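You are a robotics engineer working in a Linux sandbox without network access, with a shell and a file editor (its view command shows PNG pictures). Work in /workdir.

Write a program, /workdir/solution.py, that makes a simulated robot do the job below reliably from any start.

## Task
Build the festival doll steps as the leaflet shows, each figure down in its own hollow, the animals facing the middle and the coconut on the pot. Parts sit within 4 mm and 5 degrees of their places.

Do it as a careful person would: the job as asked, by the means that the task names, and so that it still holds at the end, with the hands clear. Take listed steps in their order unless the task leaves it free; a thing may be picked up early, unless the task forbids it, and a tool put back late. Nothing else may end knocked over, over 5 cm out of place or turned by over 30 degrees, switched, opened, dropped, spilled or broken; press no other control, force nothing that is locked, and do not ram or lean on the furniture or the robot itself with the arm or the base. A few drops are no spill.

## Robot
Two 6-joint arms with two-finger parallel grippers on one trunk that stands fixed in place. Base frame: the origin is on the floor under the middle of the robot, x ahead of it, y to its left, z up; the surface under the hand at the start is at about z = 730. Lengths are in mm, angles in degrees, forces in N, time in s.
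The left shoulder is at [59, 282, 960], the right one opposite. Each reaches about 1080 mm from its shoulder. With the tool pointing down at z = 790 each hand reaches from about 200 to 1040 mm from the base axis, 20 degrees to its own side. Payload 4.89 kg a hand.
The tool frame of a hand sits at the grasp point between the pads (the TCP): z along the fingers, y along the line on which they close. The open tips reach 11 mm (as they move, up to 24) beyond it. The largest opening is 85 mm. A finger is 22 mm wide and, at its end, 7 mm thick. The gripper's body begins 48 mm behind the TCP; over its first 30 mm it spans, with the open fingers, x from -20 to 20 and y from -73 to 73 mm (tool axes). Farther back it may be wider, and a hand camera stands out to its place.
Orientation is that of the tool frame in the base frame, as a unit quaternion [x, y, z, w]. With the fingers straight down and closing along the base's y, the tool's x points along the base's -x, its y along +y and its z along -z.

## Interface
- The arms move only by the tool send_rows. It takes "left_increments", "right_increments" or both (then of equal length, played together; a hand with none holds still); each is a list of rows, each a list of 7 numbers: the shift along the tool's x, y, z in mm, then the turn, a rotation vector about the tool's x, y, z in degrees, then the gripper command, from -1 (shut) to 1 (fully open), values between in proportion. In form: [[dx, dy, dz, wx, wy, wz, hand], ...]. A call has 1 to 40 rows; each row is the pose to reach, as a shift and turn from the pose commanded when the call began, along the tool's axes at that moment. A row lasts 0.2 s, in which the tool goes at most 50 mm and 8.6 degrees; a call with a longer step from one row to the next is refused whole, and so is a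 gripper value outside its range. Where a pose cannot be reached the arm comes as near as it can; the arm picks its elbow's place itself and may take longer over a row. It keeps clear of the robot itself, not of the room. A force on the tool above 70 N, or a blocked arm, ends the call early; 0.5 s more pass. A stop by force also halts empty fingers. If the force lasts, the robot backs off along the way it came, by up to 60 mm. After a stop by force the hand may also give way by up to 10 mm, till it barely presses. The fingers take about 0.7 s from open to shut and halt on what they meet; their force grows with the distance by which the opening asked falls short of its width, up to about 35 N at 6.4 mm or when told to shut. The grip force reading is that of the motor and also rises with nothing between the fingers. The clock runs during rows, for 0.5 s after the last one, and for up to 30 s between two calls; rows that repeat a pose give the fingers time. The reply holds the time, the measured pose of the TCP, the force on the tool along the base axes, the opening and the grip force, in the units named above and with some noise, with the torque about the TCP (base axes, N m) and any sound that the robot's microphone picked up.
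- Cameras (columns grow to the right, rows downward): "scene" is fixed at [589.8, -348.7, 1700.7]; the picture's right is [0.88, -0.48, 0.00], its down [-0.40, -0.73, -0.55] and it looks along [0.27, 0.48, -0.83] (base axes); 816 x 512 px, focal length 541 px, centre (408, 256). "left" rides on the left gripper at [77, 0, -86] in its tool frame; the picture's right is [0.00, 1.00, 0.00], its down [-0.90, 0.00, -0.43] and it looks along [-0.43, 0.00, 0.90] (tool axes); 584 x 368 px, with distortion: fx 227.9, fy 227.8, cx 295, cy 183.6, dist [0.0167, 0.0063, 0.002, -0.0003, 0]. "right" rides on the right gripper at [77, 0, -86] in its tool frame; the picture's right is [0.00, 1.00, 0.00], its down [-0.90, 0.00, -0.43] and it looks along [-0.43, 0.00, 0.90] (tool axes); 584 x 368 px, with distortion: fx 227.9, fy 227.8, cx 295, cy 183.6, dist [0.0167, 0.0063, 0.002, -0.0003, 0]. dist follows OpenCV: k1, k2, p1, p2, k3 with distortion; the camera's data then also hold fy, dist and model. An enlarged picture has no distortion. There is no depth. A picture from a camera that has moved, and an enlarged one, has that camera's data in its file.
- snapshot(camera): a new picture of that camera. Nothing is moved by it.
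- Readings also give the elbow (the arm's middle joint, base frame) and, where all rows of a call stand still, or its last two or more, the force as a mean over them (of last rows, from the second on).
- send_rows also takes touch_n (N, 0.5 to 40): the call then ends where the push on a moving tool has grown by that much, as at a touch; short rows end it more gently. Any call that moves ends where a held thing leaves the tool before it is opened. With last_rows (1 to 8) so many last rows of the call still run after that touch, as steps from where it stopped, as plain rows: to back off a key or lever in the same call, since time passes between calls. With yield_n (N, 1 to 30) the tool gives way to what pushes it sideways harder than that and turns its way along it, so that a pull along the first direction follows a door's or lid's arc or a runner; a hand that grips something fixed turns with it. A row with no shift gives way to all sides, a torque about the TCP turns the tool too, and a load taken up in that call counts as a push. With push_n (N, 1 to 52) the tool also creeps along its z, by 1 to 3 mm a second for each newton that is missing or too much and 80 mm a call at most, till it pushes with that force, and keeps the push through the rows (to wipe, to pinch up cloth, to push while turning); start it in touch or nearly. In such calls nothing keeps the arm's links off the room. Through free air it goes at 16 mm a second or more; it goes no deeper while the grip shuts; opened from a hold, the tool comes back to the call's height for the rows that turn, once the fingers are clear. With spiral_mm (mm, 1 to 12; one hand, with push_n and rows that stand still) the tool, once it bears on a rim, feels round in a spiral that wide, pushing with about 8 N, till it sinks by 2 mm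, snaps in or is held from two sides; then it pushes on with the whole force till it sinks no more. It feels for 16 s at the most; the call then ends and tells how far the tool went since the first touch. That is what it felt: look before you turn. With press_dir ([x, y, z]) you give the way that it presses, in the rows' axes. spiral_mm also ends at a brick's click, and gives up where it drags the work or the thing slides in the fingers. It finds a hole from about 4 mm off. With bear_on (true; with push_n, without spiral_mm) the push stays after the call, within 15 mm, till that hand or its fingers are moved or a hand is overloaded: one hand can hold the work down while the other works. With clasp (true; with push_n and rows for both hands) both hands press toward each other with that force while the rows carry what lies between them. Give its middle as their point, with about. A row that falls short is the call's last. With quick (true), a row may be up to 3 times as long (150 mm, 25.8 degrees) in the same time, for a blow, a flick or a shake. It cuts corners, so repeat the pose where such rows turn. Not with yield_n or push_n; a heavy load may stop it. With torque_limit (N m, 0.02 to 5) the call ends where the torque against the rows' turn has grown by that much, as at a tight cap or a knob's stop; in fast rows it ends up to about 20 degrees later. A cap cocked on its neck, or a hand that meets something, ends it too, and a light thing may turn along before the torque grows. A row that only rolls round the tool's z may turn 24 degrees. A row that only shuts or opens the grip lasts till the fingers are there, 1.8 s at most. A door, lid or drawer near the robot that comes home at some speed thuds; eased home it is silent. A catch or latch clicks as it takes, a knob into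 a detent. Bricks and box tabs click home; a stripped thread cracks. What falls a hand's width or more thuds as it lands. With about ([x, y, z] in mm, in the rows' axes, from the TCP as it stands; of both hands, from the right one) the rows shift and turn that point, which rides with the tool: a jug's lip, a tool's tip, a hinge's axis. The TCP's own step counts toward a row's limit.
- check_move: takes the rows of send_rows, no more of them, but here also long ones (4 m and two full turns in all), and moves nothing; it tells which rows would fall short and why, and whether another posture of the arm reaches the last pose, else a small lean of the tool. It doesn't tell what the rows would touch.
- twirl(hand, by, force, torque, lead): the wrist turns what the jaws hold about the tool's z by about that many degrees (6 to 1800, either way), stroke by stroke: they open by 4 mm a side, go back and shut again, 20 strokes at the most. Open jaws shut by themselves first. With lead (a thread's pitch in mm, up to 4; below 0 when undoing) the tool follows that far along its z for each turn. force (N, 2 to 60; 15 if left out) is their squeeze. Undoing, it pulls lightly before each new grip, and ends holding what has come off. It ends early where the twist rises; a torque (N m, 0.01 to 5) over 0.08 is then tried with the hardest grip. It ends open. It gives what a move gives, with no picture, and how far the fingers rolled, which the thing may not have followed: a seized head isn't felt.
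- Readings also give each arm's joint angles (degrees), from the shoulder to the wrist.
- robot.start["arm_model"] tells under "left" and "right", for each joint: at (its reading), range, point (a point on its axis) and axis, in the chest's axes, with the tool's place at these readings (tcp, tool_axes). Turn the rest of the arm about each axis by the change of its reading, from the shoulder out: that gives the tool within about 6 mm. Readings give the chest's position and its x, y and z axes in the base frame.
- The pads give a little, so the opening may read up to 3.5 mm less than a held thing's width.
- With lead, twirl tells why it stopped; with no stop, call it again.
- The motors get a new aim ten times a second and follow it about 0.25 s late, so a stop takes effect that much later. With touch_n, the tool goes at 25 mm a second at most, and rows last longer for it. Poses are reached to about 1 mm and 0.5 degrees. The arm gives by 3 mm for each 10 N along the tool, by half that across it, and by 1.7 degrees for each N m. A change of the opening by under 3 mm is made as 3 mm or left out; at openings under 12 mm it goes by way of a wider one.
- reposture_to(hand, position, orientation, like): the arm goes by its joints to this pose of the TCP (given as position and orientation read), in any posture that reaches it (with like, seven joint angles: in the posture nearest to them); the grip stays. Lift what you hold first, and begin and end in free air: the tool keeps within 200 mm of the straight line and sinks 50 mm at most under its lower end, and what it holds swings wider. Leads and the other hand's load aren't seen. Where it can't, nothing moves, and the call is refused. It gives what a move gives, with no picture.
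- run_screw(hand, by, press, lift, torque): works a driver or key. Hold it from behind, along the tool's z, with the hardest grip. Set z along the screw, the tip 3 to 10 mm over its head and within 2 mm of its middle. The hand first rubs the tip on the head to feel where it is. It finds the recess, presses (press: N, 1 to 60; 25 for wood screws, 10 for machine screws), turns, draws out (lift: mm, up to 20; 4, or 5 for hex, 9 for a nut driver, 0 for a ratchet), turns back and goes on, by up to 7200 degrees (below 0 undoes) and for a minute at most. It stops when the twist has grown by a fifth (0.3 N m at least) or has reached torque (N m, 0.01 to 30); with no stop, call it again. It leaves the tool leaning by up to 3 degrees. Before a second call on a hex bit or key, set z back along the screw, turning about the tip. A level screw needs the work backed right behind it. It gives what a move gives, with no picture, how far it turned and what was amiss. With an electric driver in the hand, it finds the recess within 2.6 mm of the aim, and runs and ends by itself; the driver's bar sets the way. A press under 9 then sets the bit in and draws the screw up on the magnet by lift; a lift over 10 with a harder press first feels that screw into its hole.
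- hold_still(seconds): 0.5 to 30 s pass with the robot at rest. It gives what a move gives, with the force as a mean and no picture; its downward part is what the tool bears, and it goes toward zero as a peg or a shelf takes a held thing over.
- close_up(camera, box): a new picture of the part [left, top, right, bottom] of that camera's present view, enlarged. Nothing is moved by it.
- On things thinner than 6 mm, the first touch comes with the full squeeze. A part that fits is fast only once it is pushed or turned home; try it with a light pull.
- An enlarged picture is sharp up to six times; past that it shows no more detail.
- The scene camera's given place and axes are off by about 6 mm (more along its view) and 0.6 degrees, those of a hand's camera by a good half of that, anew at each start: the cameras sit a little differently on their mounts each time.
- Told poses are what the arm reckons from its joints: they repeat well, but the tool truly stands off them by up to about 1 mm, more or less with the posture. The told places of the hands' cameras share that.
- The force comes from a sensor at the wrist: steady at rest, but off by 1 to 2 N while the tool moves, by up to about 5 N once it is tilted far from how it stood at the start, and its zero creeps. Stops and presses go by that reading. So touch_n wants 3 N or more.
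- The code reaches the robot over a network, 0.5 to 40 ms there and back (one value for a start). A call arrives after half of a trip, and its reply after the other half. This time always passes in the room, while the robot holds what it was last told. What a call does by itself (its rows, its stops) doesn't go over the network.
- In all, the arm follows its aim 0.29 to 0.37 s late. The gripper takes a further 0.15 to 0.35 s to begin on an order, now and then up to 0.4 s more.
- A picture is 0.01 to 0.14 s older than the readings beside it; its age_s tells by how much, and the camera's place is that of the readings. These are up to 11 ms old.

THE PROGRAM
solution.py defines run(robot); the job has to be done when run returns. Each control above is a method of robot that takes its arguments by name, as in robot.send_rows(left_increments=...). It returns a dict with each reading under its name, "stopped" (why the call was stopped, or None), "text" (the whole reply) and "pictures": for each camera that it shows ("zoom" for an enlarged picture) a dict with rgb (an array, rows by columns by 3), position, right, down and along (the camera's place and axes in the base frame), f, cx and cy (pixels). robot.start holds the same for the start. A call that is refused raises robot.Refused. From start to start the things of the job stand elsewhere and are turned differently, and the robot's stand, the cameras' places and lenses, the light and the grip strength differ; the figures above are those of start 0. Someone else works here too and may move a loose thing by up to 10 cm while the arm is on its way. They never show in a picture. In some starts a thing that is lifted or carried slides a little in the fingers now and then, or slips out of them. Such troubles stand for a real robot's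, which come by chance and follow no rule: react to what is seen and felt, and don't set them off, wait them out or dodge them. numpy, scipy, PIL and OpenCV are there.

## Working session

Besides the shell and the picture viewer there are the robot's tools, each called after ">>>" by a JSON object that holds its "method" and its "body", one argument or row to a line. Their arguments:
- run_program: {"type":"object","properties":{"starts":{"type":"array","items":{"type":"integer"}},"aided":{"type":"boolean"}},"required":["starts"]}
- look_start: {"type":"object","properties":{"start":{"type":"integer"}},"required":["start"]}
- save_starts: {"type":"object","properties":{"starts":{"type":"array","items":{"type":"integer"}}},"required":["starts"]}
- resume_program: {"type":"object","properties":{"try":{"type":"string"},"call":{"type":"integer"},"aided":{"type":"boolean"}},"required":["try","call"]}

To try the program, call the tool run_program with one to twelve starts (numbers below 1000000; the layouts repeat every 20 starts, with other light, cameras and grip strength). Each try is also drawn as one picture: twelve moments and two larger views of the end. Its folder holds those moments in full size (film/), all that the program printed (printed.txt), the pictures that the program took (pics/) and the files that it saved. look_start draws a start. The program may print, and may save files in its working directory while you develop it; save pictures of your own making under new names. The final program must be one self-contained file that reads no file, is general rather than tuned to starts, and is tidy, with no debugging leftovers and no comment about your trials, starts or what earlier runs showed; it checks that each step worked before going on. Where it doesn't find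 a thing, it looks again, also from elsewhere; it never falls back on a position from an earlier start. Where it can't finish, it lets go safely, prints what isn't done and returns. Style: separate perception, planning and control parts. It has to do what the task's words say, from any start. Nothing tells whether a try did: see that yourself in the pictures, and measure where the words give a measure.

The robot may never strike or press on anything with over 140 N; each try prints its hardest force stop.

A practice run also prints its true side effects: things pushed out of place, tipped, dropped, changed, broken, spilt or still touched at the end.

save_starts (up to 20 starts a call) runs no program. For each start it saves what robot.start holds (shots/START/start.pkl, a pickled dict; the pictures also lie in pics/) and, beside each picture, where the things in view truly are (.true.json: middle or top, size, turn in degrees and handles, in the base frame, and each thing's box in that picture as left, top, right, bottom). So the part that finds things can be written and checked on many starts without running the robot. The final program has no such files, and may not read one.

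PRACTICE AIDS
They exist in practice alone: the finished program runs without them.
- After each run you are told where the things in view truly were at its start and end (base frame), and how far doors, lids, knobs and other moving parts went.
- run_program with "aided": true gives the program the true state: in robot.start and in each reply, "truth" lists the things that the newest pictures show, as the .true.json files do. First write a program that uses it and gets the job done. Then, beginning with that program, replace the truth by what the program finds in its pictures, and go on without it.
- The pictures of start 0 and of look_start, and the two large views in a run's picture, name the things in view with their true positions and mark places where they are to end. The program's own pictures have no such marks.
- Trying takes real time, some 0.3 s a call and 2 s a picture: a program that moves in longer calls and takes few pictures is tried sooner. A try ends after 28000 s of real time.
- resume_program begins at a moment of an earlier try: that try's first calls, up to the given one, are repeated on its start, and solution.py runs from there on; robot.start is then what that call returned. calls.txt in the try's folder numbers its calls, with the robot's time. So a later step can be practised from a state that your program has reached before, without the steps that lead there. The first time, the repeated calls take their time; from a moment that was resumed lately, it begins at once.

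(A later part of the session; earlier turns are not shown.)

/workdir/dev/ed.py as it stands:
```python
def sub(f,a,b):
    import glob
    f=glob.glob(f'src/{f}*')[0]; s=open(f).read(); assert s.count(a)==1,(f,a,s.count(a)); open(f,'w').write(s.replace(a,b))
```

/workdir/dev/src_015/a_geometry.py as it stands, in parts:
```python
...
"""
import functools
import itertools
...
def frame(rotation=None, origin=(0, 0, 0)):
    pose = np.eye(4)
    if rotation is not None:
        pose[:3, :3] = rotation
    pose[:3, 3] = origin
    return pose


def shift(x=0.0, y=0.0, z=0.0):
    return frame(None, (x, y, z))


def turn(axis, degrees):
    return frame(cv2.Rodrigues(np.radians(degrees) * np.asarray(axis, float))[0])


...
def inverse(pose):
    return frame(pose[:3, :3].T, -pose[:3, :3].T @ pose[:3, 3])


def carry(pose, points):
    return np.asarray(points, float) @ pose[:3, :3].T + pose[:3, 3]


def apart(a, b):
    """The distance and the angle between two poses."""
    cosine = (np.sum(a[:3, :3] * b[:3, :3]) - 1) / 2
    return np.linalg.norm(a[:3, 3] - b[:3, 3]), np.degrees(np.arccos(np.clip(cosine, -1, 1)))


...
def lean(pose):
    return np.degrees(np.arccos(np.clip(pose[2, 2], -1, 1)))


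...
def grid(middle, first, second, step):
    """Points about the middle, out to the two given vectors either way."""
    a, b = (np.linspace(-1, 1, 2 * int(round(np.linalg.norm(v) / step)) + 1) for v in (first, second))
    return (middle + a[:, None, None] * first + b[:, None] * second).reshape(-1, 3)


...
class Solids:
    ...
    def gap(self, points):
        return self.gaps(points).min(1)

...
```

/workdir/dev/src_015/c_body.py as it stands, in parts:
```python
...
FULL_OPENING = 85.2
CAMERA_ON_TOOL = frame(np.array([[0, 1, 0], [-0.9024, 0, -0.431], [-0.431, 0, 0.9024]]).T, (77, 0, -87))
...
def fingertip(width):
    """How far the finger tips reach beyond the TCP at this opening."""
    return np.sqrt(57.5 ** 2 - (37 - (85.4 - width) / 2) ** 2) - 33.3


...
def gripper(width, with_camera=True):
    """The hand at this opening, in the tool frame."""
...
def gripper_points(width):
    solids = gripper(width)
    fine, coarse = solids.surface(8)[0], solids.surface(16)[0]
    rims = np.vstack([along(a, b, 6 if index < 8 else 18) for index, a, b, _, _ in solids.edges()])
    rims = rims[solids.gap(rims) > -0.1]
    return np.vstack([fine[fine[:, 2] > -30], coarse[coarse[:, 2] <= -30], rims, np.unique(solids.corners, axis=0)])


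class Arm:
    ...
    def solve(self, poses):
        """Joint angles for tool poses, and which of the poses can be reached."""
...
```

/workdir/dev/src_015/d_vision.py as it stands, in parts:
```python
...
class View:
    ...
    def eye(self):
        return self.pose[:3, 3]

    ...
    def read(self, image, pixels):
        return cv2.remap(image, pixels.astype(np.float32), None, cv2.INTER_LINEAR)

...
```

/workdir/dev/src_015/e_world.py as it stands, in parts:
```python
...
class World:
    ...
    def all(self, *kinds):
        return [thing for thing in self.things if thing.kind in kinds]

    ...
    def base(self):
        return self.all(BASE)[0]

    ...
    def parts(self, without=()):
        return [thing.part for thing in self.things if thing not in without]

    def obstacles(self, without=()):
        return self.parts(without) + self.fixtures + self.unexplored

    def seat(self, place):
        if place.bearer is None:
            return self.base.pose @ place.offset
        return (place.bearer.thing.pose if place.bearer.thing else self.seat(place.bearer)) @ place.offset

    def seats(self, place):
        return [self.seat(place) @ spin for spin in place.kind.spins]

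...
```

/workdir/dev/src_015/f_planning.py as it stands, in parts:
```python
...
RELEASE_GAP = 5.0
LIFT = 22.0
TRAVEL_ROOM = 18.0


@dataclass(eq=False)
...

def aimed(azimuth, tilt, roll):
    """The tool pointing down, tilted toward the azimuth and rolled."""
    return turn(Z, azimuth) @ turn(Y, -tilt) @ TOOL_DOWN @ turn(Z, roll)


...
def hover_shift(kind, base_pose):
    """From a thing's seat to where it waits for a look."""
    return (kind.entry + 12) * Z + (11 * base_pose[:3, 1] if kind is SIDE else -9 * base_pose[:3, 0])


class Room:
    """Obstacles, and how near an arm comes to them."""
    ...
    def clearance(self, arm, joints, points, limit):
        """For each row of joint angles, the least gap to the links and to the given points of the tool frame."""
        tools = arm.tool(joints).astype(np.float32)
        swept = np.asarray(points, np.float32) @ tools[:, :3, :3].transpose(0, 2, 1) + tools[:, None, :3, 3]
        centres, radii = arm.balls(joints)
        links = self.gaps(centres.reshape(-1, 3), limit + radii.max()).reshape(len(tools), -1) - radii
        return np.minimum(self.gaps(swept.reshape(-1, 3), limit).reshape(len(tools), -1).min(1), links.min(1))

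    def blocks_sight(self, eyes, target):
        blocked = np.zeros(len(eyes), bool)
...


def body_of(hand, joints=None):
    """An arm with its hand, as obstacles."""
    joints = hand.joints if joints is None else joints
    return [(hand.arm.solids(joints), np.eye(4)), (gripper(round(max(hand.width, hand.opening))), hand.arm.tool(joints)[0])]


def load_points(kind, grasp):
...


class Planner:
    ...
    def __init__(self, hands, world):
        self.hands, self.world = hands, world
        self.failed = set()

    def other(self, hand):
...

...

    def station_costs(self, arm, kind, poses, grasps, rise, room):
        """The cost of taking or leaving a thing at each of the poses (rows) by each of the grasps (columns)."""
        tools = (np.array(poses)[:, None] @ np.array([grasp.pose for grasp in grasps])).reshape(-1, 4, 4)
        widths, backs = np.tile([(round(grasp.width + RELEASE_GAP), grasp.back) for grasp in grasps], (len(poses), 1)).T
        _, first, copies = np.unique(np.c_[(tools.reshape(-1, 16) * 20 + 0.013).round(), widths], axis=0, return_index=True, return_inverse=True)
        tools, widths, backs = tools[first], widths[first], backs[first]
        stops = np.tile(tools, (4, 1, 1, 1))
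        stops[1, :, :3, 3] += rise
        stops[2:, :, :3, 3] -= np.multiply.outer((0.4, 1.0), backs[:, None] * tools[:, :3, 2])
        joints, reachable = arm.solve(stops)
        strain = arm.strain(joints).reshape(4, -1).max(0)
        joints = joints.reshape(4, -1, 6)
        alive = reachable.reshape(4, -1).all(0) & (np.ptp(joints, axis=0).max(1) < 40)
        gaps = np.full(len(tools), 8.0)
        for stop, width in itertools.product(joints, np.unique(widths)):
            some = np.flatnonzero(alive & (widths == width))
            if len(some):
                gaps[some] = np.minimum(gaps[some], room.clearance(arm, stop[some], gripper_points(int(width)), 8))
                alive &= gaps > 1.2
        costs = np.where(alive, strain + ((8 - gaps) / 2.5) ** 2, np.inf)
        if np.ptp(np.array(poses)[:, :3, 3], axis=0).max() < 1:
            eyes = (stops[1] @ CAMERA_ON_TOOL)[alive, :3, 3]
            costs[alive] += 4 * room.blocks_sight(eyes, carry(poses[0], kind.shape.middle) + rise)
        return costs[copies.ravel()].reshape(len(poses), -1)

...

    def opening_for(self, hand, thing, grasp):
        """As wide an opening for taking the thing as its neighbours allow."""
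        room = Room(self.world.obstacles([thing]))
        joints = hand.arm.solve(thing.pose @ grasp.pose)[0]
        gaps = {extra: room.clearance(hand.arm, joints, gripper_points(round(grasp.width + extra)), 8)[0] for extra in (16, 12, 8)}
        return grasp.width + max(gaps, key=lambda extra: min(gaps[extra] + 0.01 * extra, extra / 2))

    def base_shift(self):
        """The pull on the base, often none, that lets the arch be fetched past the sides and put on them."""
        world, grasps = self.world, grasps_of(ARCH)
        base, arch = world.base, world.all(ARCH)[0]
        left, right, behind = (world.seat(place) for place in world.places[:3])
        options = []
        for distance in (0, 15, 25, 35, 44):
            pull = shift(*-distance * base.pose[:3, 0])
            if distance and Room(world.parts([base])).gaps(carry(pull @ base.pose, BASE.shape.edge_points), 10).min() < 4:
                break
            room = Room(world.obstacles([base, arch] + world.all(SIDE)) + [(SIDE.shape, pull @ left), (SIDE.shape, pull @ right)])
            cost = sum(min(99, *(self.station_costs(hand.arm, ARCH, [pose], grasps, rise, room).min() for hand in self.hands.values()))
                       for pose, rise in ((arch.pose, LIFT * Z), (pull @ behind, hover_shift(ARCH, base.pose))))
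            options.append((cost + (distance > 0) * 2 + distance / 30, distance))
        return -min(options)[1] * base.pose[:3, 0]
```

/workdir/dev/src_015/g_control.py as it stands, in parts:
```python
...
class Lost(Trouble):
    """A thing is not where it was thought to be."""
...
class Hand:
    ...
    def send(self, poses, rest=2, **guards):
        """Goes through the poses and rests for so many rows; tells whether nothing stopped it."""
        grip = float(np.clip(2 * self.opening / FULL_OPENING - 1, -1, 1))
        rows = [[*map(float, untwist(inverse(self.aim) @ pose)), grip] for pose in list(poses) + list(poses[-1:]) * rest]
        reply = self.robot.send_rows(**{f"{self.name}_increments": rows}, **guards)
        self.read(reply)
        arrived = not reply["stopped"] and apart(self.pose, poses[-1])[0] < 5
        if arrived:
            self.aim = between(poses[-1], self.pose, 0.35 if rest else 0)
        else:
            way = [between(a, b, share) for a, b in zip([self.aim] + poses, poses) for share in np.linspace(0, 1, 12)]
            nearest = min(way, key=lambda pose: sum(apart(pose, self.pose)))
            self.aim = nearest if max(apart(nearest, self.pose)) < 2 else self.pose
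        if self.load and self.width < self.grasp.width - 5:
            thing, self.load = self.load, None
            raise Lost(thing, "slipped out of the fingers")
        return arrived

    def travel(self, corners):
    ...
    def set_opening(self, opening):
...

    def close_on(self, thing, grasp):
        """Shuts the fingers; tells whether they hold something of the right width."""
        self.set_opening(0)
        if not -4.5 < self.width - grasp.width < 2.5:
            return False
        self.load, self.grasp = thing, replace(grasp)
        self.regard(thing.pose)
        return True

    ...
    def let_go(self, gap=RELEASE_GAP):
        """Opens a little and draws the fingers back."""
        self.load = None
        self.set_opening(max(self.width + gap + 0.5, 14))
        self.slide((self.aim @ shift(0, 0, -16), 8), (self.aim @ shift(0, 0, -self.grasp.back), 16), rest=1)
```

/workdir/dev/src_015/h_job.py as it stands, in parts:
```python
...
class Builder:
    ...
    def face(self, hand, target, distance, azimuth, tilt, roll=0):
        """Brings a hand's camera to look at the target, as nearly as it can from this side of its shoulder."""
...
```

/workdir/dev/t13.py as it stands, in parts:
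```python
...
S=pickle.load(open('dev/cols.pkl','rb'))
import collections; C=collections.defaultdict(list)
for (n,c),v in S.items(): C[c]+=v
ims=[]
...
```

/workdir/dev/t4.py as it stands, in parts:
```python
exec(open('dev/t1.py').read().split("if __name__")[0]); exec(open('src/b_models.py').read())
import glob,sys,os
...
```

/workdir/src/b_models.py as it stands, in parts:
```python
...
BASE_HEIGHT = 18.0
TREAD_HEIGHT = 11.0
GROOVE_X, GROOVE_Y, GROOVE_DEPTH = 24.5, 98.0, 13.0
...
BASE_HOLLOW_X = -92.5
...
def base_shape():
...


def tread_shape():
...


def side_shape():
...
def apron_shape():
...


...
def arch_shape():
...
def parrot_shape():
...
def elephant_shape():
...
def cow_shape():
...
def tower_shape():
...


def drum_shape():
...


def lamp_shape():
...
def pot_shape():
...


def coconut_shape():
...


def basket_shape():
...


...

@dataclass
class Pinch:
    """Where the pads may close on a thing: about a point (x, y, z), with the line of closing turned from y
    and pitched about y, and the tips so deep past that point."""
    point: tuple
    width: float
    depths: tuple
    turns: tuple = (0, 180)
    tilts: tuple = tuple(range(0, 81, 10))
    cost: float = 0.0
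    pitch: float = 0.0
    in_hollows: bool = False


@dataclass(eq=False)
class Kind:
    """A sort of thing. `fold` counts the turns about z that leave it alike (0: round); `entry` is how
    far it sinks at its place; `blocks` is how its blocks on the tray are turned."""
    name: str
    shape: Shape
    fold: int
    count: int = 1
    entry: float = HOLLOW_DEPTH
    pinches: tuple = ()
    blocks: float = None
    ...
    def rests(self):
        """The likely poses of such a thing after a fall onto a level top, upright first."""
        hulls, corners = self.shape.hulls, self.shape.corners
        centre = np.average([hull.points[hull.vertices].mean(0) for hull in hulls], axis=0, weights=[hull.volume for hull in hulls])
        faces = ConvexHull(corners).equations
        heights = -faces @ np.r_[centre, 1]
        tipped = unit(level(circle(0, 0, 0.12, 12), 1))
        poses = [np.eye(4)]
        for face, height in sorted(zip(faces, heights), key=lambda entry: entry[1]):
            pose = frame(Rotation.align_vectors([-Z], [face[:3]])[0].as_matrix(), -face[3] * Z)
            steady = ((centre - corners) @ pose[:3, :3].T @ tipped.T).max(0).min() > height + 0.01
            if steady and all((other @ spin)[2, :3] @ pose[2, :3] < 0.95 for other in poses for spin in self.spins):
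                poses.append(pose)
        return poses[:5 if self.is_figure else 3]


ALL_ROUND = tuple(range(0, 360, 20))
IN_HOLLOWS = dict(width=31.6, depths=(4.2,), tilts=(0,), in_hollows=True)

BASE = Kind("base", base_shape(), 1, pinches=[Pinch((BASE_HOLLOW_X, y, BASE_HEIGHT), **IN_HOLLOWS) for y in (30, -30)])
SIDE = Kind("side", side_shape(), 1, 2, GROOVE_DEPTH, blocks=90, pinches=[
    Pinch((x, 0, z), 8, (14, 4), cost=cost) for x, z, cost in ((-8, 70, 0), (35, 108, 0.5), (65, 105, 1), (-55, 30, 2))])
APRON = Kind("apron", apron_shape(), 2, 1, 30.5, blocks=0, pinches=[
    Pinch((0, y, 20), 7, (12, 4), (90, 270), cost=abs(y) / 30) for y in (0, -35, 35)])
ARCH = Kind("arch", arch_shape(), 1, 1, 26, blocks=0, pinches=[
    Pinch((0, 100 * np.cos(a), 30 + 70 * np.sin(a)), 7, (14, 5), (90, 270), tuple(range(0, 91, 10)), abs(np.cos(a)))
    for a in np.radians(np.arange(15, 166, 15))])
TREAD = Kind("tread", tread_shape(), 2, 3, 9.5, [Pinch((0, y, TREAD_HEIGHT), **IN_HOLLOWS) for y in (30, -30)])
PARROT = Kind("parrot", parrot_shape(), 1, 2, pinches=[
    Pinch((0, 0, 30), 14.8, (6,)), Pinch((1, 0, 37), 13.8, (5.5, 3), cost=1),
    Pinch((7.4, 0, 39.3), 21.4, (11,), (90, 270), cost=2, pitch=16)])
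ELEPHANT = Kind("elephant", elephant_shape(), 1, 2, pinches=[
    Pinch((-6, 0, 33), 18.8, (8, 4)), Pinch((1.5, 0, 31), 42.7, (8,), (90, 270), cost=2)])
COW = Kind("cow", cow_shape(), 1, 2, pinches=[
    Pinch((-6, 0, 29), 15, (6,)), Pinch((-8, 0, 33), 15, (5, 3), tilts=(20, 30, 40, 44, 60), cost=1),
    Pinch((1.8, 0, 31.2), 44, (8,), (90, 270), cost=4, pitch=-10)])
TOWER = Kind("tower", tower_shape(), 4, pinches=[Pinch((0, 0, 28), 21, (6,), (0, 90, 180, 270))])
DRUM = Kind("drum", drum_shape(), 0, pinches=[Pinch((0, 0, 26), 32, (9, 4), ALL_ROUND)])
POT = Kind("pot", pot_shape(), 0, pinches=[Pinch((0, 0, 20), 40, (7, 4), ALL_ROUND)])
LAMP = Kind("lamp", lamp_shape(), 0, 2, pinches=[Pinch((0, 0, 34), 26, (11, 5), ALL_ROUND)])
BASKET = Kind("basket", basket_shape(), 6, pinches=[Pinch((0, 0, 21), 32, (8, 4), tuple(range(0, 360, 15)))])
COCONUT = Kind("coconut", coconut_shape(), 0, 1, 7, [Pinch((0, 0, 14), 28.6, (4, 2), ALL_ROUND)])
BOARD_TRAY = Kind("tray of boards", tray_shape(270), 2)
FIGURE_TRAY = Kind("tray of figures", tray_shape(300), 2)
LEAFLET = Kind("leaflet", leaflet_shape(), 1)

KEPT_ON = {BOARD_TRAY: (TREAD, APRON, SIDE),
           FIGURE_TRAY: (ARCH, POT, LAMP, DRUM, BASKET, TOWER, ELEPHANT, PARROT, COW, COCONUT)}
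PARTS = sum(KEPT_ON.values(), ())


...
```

```bash
cd /workdir && python3 - <<'E'
exec(open('dev/ed.py').read())
s=open('src/b_models.py').read()
a=s.index('@dataclass\nclass Pinch'); b=s.index('@dataclass(eq=False)\nclass Kind')
s=s[:a]+'''@dataclass
class Pinch:
    """Where the pads may close on a thing: about a point, with the tips so deep past it. In axes that are
    turned by `lie`, the line of closing is turned from y about z, and the tool is tilted from z about that line.
    `play` is how much wider than the thing the fingers may open there."""
    point: tuple
    width: float
    depths: tuple
    turns: tuple = (0, 180)
    tilts: tuple = tuple(range(0, 131, 10))
    cost: float = 0.0
    lie: np.ndarray = field(default_factory=lambda: np.eye(4))
    play: float = 16.0
    in_recess: bool = False


def edgewise(point, width, thickness, normal, closing, **more):
    """The pinches across the edges of a board that lies flat on either face."""
    depth = thickness / 2 - 1.7
    return [Pinch(point, width, (depth, depth - 3), tilts=(0, 15), cost=10, lie=frame(np.c_[np.cross(closing, up), closing, up]), **more)
            for up in (normal, -normal)]


'''+s[b:]
a=s.index('ALL_ROUND = '); b=s.index('BOARD_TRAY = ')
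s=s[:a]+'''ALL_ROUND = tuple(range(0, 360, 20))
IN_HOLLOWS = dict(width=31.6, depths=(4.2,), tilts=(0,), in_recess=True)
UP_TO_LEVEL = tuple(range(0, 91, 10))

BASE = Kind("base", base_shape(), 1, pinches=[Pinch((BASE_HOLLOW_X, y, BASE_HEIGHT), **IN_HOLLOWS) for y in (30, -30)])
SIDE = Kind("side", side_shape(), 1, 2, GROOVE_DEPTH, blocks=90, pinches=[
    *(Pinch((x, 0, z), 8, (14, 4), tilts=UP_TO_LEVEL, cost=cost) for x, z, cost in ((-8, 70, 0), (35, 108, 0.5), (65, 105, 1), (-55, 30, 2))),
    *edgewise((51.5, 0, 100), 71, 8, Y, X), *edgewise((-45, 0, 22), 44, 8, Y, Z), *edgewise((-63, 0, 26.7), 53.5, 8, Y, Z)])
APRON = Kind("apron", apron_shape(), 2, 1, 30.5, blocks=0, pinches=[
    *(Pinch((0, y, 20), 7, (12, 4), (90, 270), UP_TO_LEVEL, abs(y) / 30) for y in (0, -35, 35)),
    *(pinch for y in (-65, 0, 65) for pinch in edgewise((0, y, 14.5), 29, 7, X, Z))])
ARCH = Kind("arch", arch_shape(), 1, 1, 26, blocks=0, pinches=[
    *(Pinch((0, 100 * np.cos(a), 30 + 70 * np.sin(a)), 7, (14, 5), (90, 270), UP_TO_LEVEL, abs(np.cos(a)))
      for a in np.radians(np.arange(15, 166, 15))),
    *(pinch for y in (-109.35, 109.35) for pinch in edgewise((0, y, 0), 13.3, 7, X, Y, play=2.4, in_recess=True))])
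TREAD = Kind("tread", tread_shape(), 2, 3, 9.5, [
    *(Pinch((0, y, TREAD_HEIGHT), **IN_HOLLOWS) for y in (30, -30)),
    *(pinch for y in (-70, 0, 70) for pinch in edgewise((0, y, TREAD_HEIGHT / 2), 50, TREAD_HEIGHT, Z, X)),
    *(pinch for y in (-70, 70) for pinch in edgewise((0, y, TREAD_HEIGHT / 2), TREAD_HEIGHT, 50, X, Z))])
PARROT = Kind("parrot", parrot_shape(), 1, 2, pinches=[
    Pinch((0, 0, 30), 14.8, (6,)), Pinch((1, 0, 37), 13.8, (5.5, 3), cost=1),
    Pinch((7.4, 0, 39.3), 21.4, (11, 5), (90, 270), cost=2, lie=turn(Y, 16))])
ELEPHANT = Kind("elephant", elephant_shape(), 1, 2, pinches=[
    Pinch((-6, 0, 33), 16.4, (8, 4)), Pinch((1.6, 0, 31), 43.2, (8, 4), (90, 270), cost=2)])
COW = Kind("cow", cow_shape(), 1, 2, pinches=[
    Pinch((-6, 0, 29), 15, (6,)), Pinch((-8, 0, 33), 15, (5, 3), tilts=(20, 30, 40, 44, 60), cost=1),
    Pinch((1.8, 0, 31.2), 44.4, (8, 4), (90, 270), cost=4, lie=turn(Y, -10))])
TOWER = Kind("tower", tower_shape(), 4, pinches=[Pinch((0, 0, 28), 21, (6,), (0, 90, 180, 270))])
DRUM = Kind("drum", drum_shape(), 0, pinches=[Pinch((0, 0, 26), 32, (9, 4), ALL_ROUND)])
POT = Kind("pot", pot_shape(), 0, pinches=[Pinch((0, 0, 20), 39.5, (7, 4), ALL_ROUND)])
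LAMP = Kind("lamp", lamp_shape(), 0, 2, pinches=[Pinch((0, 0, 34), 26, (11, 5), ALL_ROUND)])
BASKET = Kind("basket", basket_shape(), 6, pinches=[Pinch((0, 0, 21), 32, (8, 4), tuple(range(0, 360, 15)))])
COCONUT = Kind("coconut", coconut_shape(), 0, 1, 8, [Pinch((0, 0, 15), 27, (5, 3), ALL_ROUND)])
'''+s[b:]
open('src/b_models.py','w').write(s)
E
cat > dev/t33.py <<'E'
import os; os.environ['UPTO']='c'
exec(open('dev/dl.py').read())
for k in PARTS: print(k.name,[(np.round(r[2,:3],2).tolist(),round(r[2,3],1)) for r in k.rests])
E
python3 dev/t33.py 2>&1 | sed 's/np.float64//g'
```

```text
tread [([0.0, 0.0, 1.0], (0.0)), ([-0.0, 0.0, -1.0], (11.0)), ([-1.0, 0.0, 0.0], (25.0))]
apron [([0.0, 0.0, 1.0], (0.0)), ([-1.0, 0.0, 0.0], (3.5)), ([-0.0, 0.0, -1.0], (29.0))]
side [([0.0, 0.0, 1.0], (0.0)), ([0.0, 1.0, 0.0], (4.0)), ([-0.0, -1.0, 0.0], (4.0))]
arch [([0.0, 0.0, 1.0], (0.0)), ([-1.0, 0.0, 0.0], (3.5)), ([1.0, -0.0, 0.0], (3.5))]
pot [([0.0, 0.0, 1.0], (0.0)), ([-0.0, 0.0, -1.0], (37.0)), ([-0.99, -0.13, 0.0], (19.8)), ([-0.88, 0.37, -0.29], (26.0))]
lamp [([0.0, 0.0, 1.0], (0.0)), ([0.61, 0.79, -0.11], (17.0))]
drum [([0.0, 0.0, 1.0], (0.0)), ([0.79, 0.61, -0.02], (16.4)), ([-0.0, 0.0, -1.0], (46.1))]
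basket [([0.0, 0.0, 1.0], (0.0)), ([0.92, 0.38, -0.02], (16.5)), ([0.61, 0.79, -0.02], (16.5))]
tower [([0.0, 0.0, 1.0], (0.0)), ([-0.0, -0.97, -0.22], (17.6))]
elephant [([0.0, 0.0, 1.0], (0.0)), ([0.02, -0.98, -0.22], (17.6)), ([0.02, 0.98, -0.22], (17.6)), ([0.99, 0.0, 0.11], (16.3)), ([0.11, 0.0, -0.99], (44.5))]
parrot [([0.0, 0.0, 1.0], (0.0)), ([0.37, -0.89, -0.25], (17.6)), ([0.37, 0.89, -0.25], (17.6)), ([-0.04, -0.97, -0.22], (17.6)), ([-0.04, 0.97, -0.22], (17.6))]
cow [([0.0, 0.0, 1.0], (0.0)), ([0.05, 0.96, -0.27], (17.8)), ([0.05, -0.96, -0.27], (17.8)), ([0.99, 0.0, 0.13], (16.2)), ([0.91, 0.38, 0.17], (15.9))]
coconut [([0.0, 0.0, 1.0], (0.0)), ([-0.8, -0.11, -0.58], (22.3)), ([0.38, -0.91, -0.16], (16.3)), ([-0.0, 0.0, -1.0], (35.3))]
```

```bash
cd /workdir && python3 - <<'E'
exec(open('dev/ed.py').read())
sub('b','''def edgewise(point, width, thickness, normal, closing, **more):
    """The pinches across the edges of a board that lies flat on either face."""
    depth = thickness / 2 - 1.7
    return [Pinch(point, width, (depth, depth - 3), tilts=(0, 15), cost=10, lie=frame(np.c_[np.cross(closing, up), closing, up]), **more)
            for up in (normal, -normal)]''','''def fallen(points, width, depth, normal, closing, **more):
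    """The pinches for a board that has fallen over, and lies with the normal up or down."""
    return [Pinch(point, width, (depth, depth - 3), tilts=(0, 15), cost=10, lie=frame(np.c_[np.cross(closing, up), closing, up]), **more)
            for point in points for up in (normal, -normal)]''')
sub('b','''    *edgewise((51.5, 0, 100), 71, 8, Y, X), *edgewise((-45, 0, 22), 44, 8, Y, Z), *edgewise((-63, 0, 26.7), 53.5, 8, Y, Z)])''',
'''    *fallen([(51.5, 0, 100)], 71, 2.3, Y, X), *fallen([(-63, 0, 26.7)], 53.5, 2.3, Y, Z)])''')
sub('b','''    *(pinch for y in (-65, 0, 65) for pinch in edgewise((0, y, 14.5), 29, 7, X, Z))])''','''    *fallen([(0, y, 14.5) for y in (-65, 0, 65)], 29, 1.8, X, Z)])''')
sub('b','''    *(pinch for y in (-109.35, 109.35) for pinch in edgewise((0, y, 0), 13.3, 7, X, Y, play=2.4, in_recess=True))])''','''    *fallen([(0, y, 0) for y in (-109.35, 109.35)], 13.3, 1.8, X, Y, play=2.4, in_recess=True)])''')
sub('b','''    *(pinch for y in (-70, 0, 70) for pinch in edgewise((0, y, TREAD_HEIGHT / 2), 50, TREAD_HEIGHT, Z, X)),
    *(pinch for y in (-70, 70) for pinch in edgewise((0, y, TREAD_HEIGHT / 2), TREAD_HEIGHT, 50, X, Z))])''','''    *fallen([(0, y, 5.5) for y in (-70, 0, 70)], 50, 3.8, Z, X), *fallen([(0, y, 5.5) for y in (-30, 30)], 11, -6, X, Z)])''')
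sub('b',"        return poses[:5 if self.is_figure else 3]","        return poses[:5]")

# ---------------- planning
s=open('src/f_planning.py').read()
a=s.index('@dataclass(eq=False)\nclass Grasp'); b=s.index('def aimed')
s=s[:a]+'''@dataclass(eq=False)
class Grasp:
    """The tool's pose in the frame of a thing, the width there, how far back the fingers are clear of it,
    and how much wider they may open."""
    pose: np.ndarray
    width: float
    back: float
    cost: float
    play: float


@functools.cache
def grasps_of(kind):
    found = []
    for pinch in kind.pinches:
        fingers = gripper_points(round(pinch.width + 3))
        for tilt, roll, depth, yaw in itertools.product(pinch.tilts, (0, 180), pinch.depths, pinch.turns):
            pose = shift(*pinch.point) @ pinch.lie @ aimed(yaw, tilt, roll) @ shift(0, 0, depth - fingertip(pinch.width))
            if tilt == 0 and roll or not pinch.in_recess and kind.shape.gap(carry(pose, fingers)).min() < 0:
                continue
            local = carry(inverse(pose), kind.shape.edge_points)
            back = np.clip(fingertip(pinch.width) - local[np.abs(local[:, 0]) < 16, 2].min() + 14, 36, 70)
            cost = pinch.cost + (tilt / 35) ** 2 + roll / 360 + pinch.depths.index(depth)
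            found.append(Grasp(pose, pinch.width, back, cost, pinch.play))
    return found


'''+s[b:]
s=s.replace("TRAVEL_ROOM = 18.0\n","TRAVEL_ROOM = 18.0\nDETOUR = 25.0\n")
a=s.index('    def station_costs'); b=s.index('    def opening_for')
s=s[:a]+'''    def is_clear(self, hand, pose):
        """Whether the hand can take this pose with its load without meeting anything else."""
        joints, reachable = hand.arm.solve(pose)
        room = Room(self.world.obstacles([hand.load]))
        return reachable[0] and room.clearance(hand.arm, joints, gripper_points(round(hand.width + RELEASE_GAP)), 2)[0] > -0.5

    def station_costs(self, arm, kind, poses, grasps, rise, room):
        """The cost of taking or leaving a thing at each of the poses (rows) by each of the grasps (columns)."""
        tools = (np.array(poses)[:, None] @ np.array([grasp.pose for grasp in grasps])).reshape(-1, 4, 4)
        widths, backs = np.tile([(round(grasp.width + RELEASE_GAP), grasp.back) for grasp in grasps], (len(poses), 1)).T
        _, first, copies = np.unique(np.c_[(tools.reshape(-1, 16) * 20 + 0.013).round(), widths], axis=0, return_index=True, return_inverse=True)
        tools, widths, backs = tools[first], widths[first], backs[first]
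        stops = np.tile(tools, (4, 1, 1, 1))
        stops[1, :, :3, 3] += rise
        stops[2:, :, :3, 3] -= np.multiply.outer((0.4, 1.0), backs[:, None] * tools[:, :3, 2])
        joints, reachable = arm.solve(stops)
        strain = arm.strain(joints).reshape(4, -1).max(0)
        joints = joints.reshape(4, -1, 6)
        alive = reachable.reshape(4, -1).all(0) & (np.ptp(joints, axis=0).max(1) < 40)
        gaps = np.full(len(tools), 8.0)
        for (stop, stride), width in itertools.product([(joints[0], 12)] + [(stop, 1) for stop in joints], np.unique(widths)):
            some = np.flatnonzero(alive & (widths == width))
            if len(some):
                gaps[some] = np.minimum(gaps[some], room.clearance(arm, stop[some], gripper_points(int(width))[::stride], 8))
                alive &= gaps > 1.2
        costs = np.where(alive, strain + ((8 - gaps) / 2.5) ** 2, np.inf)
        if np.ptp(np.array(poses)[:, :3, 3], axis=0).max() < 1:
            eyes = (stops[1] @ CAMERA_ON_TOOL)[alive, :3, 3]
            costs[alive] += 4 * room.blocks_sight(eyes, carry(poses[0], kind.shape.middle) + rise)
        return costs[copies.ravel()].reshape(len(poses), -1)

    def seat_costs(self, hand, place, grasps, without):
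        rise = hover_shift(place.kind, self.world.base.pose)
        return self.station_costs(hand.arm, place.kind, self.world.seats(place), grasps, rise, Room(self.world.obstacles(without)))

    def own_costs(self, hand, thing, grasps):
        return np.array([grasp.cost + 10 * self.failures[hand, thing, grasp] for grasp in grasps])

    def take_costs(self, hand, thing, grasps):
        room = Room(self.world.obstacles([thing]))
        return self.station_costs(hand.arm, thing.kind, [thing.pose], grasps, LIFT * Z, room)[0] + self.own_costs(hand, thing, grasps)

    def turning_costs(self, place, thing):
        """For each seat, a cost of turning the thing round to it."""
        return np.array([apart(seat, thing.pose)[1] / (200 if thing.kind.is_figure else 40) for seat in self.world.seats(place)])

    def picks(self, things, limit=np.inf):
        """The ways to take one of the things, as (cost, hand, thing, grasp), the cheapest first."""
        options = []
        for hand, thing in itertools.product(self.hands.values(), things):
            grasps = [grasp for grasp in grasps_of(thing.kind) if grasp.cost < limit]
            options += [(cost, hand, thing, grasp) for grasp, cost in zip(grasps, self.take_costs(hand, thing, grasps)) if np.isfinite(cost)]
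        return sorted(options, key=lambda option: option[0])

    def choose_pick(self, place, things):
        """The hand, thing and grasp that lead to the place best: straight, by a hand-over or by setting it down."""
        best = np.inf, None
        for limit, enough in ((5, 10), (np.inf, DETOUR)):
            options = self.picks(things, limit)
            for (hand, thing), group in itertools.groupby(sorted(options, key=lambda o: (o[1].name, id(o[2]))), lambda o: o[1:3]):
                costs, _, _, grasps = zip(*group)
                costs = (self.seat_costs(hand, place, grasps, [thing]).T + self.turning_costs(place, thing)).min(1) + costs
                best = cheaper(best, (costs.min() + 1.5 * (hand.name == "right"), (hand, thing, grasps[costs.argmin()])))
            if best[0] < enough:
                return best[1]
        onward = functools.cache(lambda thing: self.onward_costs(place, thing))
        for cost, hand, thing, grasp in options[:3] + options[3::len(options) // 12 + 1]:
            if cost + 10 < best[0]:
                best = cheaper(best, (cost + 10 + self.choose_regrasp(hand, thing, grasp, onward(thing))[0], (hand, thing, grasp)))
                if best[0] < cost + 10 + DETOUR:
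                    break
        return best[1]

    def choose_clearing(self, things):
        """The hand, thing and grasp by which one of the things can be set aside, or None."""
        for thing in things:
            for _, hand, _, grasp in self.picks([thing])[:30:6]:
                if np.isfinite(self.choose_spot(hand, thing, grasp)[0]):
                    return hand, thing, grasp
        return None

    def choose_seat(self, hand, place):
        """The cost of the seat that the hand reaches best with the thing as it holds it, and that seat."""
        costs = self.seat_costs(hand, place, [hand.grasp], [hand.load])[:, 0]
        best = np.argmin(costs + self.turning_costs(place, hand.load))
        return costs[best], self.world.seats(place)[best]

    def onward_costs(self, place, thing):
        """For each hand and grasp, the cost of going on to the place, if need be by yet another grasp."""
        grasps = grasps_of(place.kind)
        detours = DETOUR + np.array([grasp.cost for grasp in grasps])
        return {hand: np.minimum(self.seat_costs(hand, place, grasps, [thing]).min(0), detours + 5 * (hand.name == "right"))
                + self.own_costs(hand, thing, grasps) for hand in self.hands.values()}

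    def choose_regrasp(self, hand, thing, grasp, onward):
        """The cost of the best change of grasp, the thing's pose for it and, for a hand-over, the other hand's grasp."""
        best = np.inf, None, None
        if thing.kind.is_figure or thing.kind is TREAD:
            best = *self.choose_spot(hand, thing, grasp, onward), None
        if not thing.kind.is_figure and best[0] > DETOUR:
            best = cheaper(best, self.choose_hand_over(hand, thing, grasp, onward[self.other(hand)]))
        return best

    def choose_spot(self, hand, thing, grasp, onward=None):
        """The cost and the pose of the best free spot on a tray for setting the thing down and going on from there."""
        room, kind, grasps = Room(self.world.obstacles([thing])), thing.kind, grasps_of(thing.kind)
        trays = self.world.all(BOARD_TRAY, FIGURE_TRAY)
        crowd = Room(self.world.obstacles([thing] + trays)[:-1])
        rests = [min((rest @ spin for spin in kind.spins), key=lambda pose: (pose @ grasp.pose)[2, 2]) for rest in kind.rests]
        rests = [rest @ shift(*-kind.shape.middle * (1, 1, 0)) if k == 0 else rest for k, rest in enumerate(rests) if (rest @ grasp.pose)[2, 2] < -0.3]
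        spots = [carry(tray.pose, grid(tray.kind.shape.high * Z, 120 * X, 105 * Y, 30)) for tray in trays]
        spots = [some[np.argsort(np.abs(some[:, 1] - 200) / 30 + np.abs(some[:, 0] - 730) / 10 - crowd.gaps(some + 5 * Z, 80))[:20:4]] for some in spots]
        best = np.inf, None
        for rank, (spot, rest) in enumerate(itertools.product(np.stack(spots, axis=1).reshape(-1, 3), rests)):
            poses = [shift(*spot) @ turn(Z, yaw) @ shift(*-carry(rest, kind.shape.middle) * (1, 1, 0)) @ rest for yaw in range(0, 360, 30)]
            poses = [pose for pose in poses if crowd.gaps(carry(pose, kind.shape.face_points[::4]), 20).min() > 12]
            if not poses:
                continue
            costs = self.station_costs(hand.arm, kind, poses, [grasp], LIFT * Z, room)[:, 0] / 2 + 3 * (lean(rest) > 1)
            if onward and np.isfinite(costs).any():
                tools = rest @ np.array([grasp.pose for grasp in grasps])
                usable = (tools[:, 2, 2] < -0.5) & (np.abs(tools[:, 2, 1]) < 0.3)
                costs += np.min([(self.station_costs(taker.arm, kind, poses, [grasps[k] for k in good], LIFT * Z, room) / 2 + after[good]).min(1)
                                 for taker, after in onward.items() for good in [np.argsort(after + 999 * ~usable)[:16]]], axis=0)
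            best = cheaper(best, (costs.min(), poses[costs.argmin()]))
            if best[0] < 8 + 4 * rank / len(rests):
                break
        return best

    def choose_hand_over(self, giver, thing, grasp, onward):
        """The cost of the best hand-over, the thing's pose in the air for it, and the other hand's grasp."""
        taker, grasps = self.other(giver), grasps_of(thing.kind)
        room = Room(self.world.obstacles([thing]))
        held_by = gripper(round(grasp.width + 2 * RELEASE_GAP))
        points = np.vstack([gripper_points(round(grasp.width)), load_points(thing.kind, grasp)])
        poses = HAND_OVERS @ shift(*-thing.kind.shape.middle)
        giving, reachable = giver.arm.solve(poses @ grasp.pose)
        poses, giving = poses[reachable], giving[reachable]
        ease = giver.arm.strain(giving) + poses[:, 2, 3] / 100 - 2 * poses[:, 2, 2] + (poses @ grasp.pose)[:, 2, 2]
        for k in np.argsort(onward)[:400]:
            second = grasps[k]
            fingers = gripper_points(round(second.width + 2 * RELEASE_GAP))
            if not len(poses) or held_by.gap(carry(inverse(grasp.pose) @ second.pose, fingers)).min() < 15:
                continue
            taking, reachable = taker.arm.solve(poses @ second.pose)
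            before, ready = taker.arm.solve(poses @ second.pose @ shift(0, 0, -second.back))
            costs = np.where(reachable & ready & (np.abs(taking - before).max(1) < 30), ease + taker.arm.strain(taking), np.inf)
            for j in [j for j in np.argsort(costs)[:10] if costs[j] < 20]:
                giving_room, taking_room = (Room(room.parts + body_of(*other)[:1]) for other in ((taker, taking[j]), (giver, giving[j])))
                if giving_room.clearance(giver.arm, giving[j], points, 25)[0] > 20 and \\
                        taking_room.clearance(taker.arm, [taking[j], before[j]], fingers, 30).min() > 25:
                    return onward[k], poses[j], second
        return np.inf, None, None

'''+s[b:]
s=s.replace("self.failed = set()","self.failures = collections.Counter()")
s=s.replace('''def body_of(''','''def cheaper(*options):
    return min(options, key=lambda option: option[0])


def body_of(''')
s=s.replace('''DETOUR = 25.0
''','''DETOUR = 25.0
HAND_OVERS = np.array([shift(*point) @ turn(Z, yaw) @ turn(X, tilt) @ turn(Y, pitch)
                       for point in ((760, -60, 900), (720, 0, 950), (760, 0, 1010), (700, 100, 1040))
                       for yaw in range(0, 360, 30) for tilt in range(0, 360, 45) for pitch in (0, 45, -45, 90, -90)])
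''')
s=s.replace("        return grasp.width + max(gaps, key=lambda extra: min(gaps[extra] + 0.01 * extra, extra / 2))",
"        extra = max(gaps, key=lambda extra: min(gaps[extra] + 0.01 * extra, extra / 2))\n        return min(grasp.width + min(extra, grasp.play), FULL_OPENING)")
s=s.replace("Room(world.parts([base]))","Room(world.parts(world.stand))")
s=s.replace("crowd = Room(self.world.obstacles([thing] + trays)[:-1])","crowd = Room(self.world.parts([thing] + trays) + self.world.fixtures[1:])")
s=s.replace("        rests = [rest @ shift(*-kind.shape.middle * (1, 1, 0)) if k == 0 else rest for k, rest in enumerate(rests) if (rest @ grasp.pose)[2, 2] < -0.3]\n","        rests = [rest for rest in rests if (rest @ grasp.pose)[2, 2] < -0.3]\n")
open('src/f_planning.py','w').write(s)
sub('a','import functools','import collections\nimport functools')

# ---------------- control
sub('g','''        if self.load and self.width < self.grasp.width - 5:
            thing, self.load = self.load, None
            raise Lost(thing, "slipped out of the fingers")
        return arrived
''','''        if self.load and self.width < self.grasp.width - 4:
            self.check_grip()
        return arrived

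    def check_grip(self):
        """Lets the fingers settle, and makes sure that something is still between them."""
        self.read(self.robot.hold_still(seconds=0.8))
        self.grasp.width = self.width
        if self.width < 3:
            thing, self.load = self.load, None
            raise Lost(thing, "slipped out of the fingers")
''')
sub('g','''        self.set_opening(max(self.width + gap + 0.5, 14))''','''        self.set_opening(np.clip(self.width + min(gap + 0.5, self.grasp.play + 0.6), 14, FULL_OPENING))''')
sub('g','''        self.load, self.grasp = thing, replace(grasp)''','''        self.load, self.grasp = thing, replace(grasp, width=self.width)''')
E
grep -n "hold_still" -r dev/*.py runs/0*/calls.txt | head -3
```

```text
dev/e1.py:9:        r=x.last=robot.hold_still(seconds=.6); print('   ',r['left_position'],r['left_contact_force'])
dev/e1.py:12:    for k in range(3): print('settle',robot.hold_still(seconds=.5)['left_position'])
dev/e1.py:31:    print(robot.hold_still(seconds=2)['text'])
```

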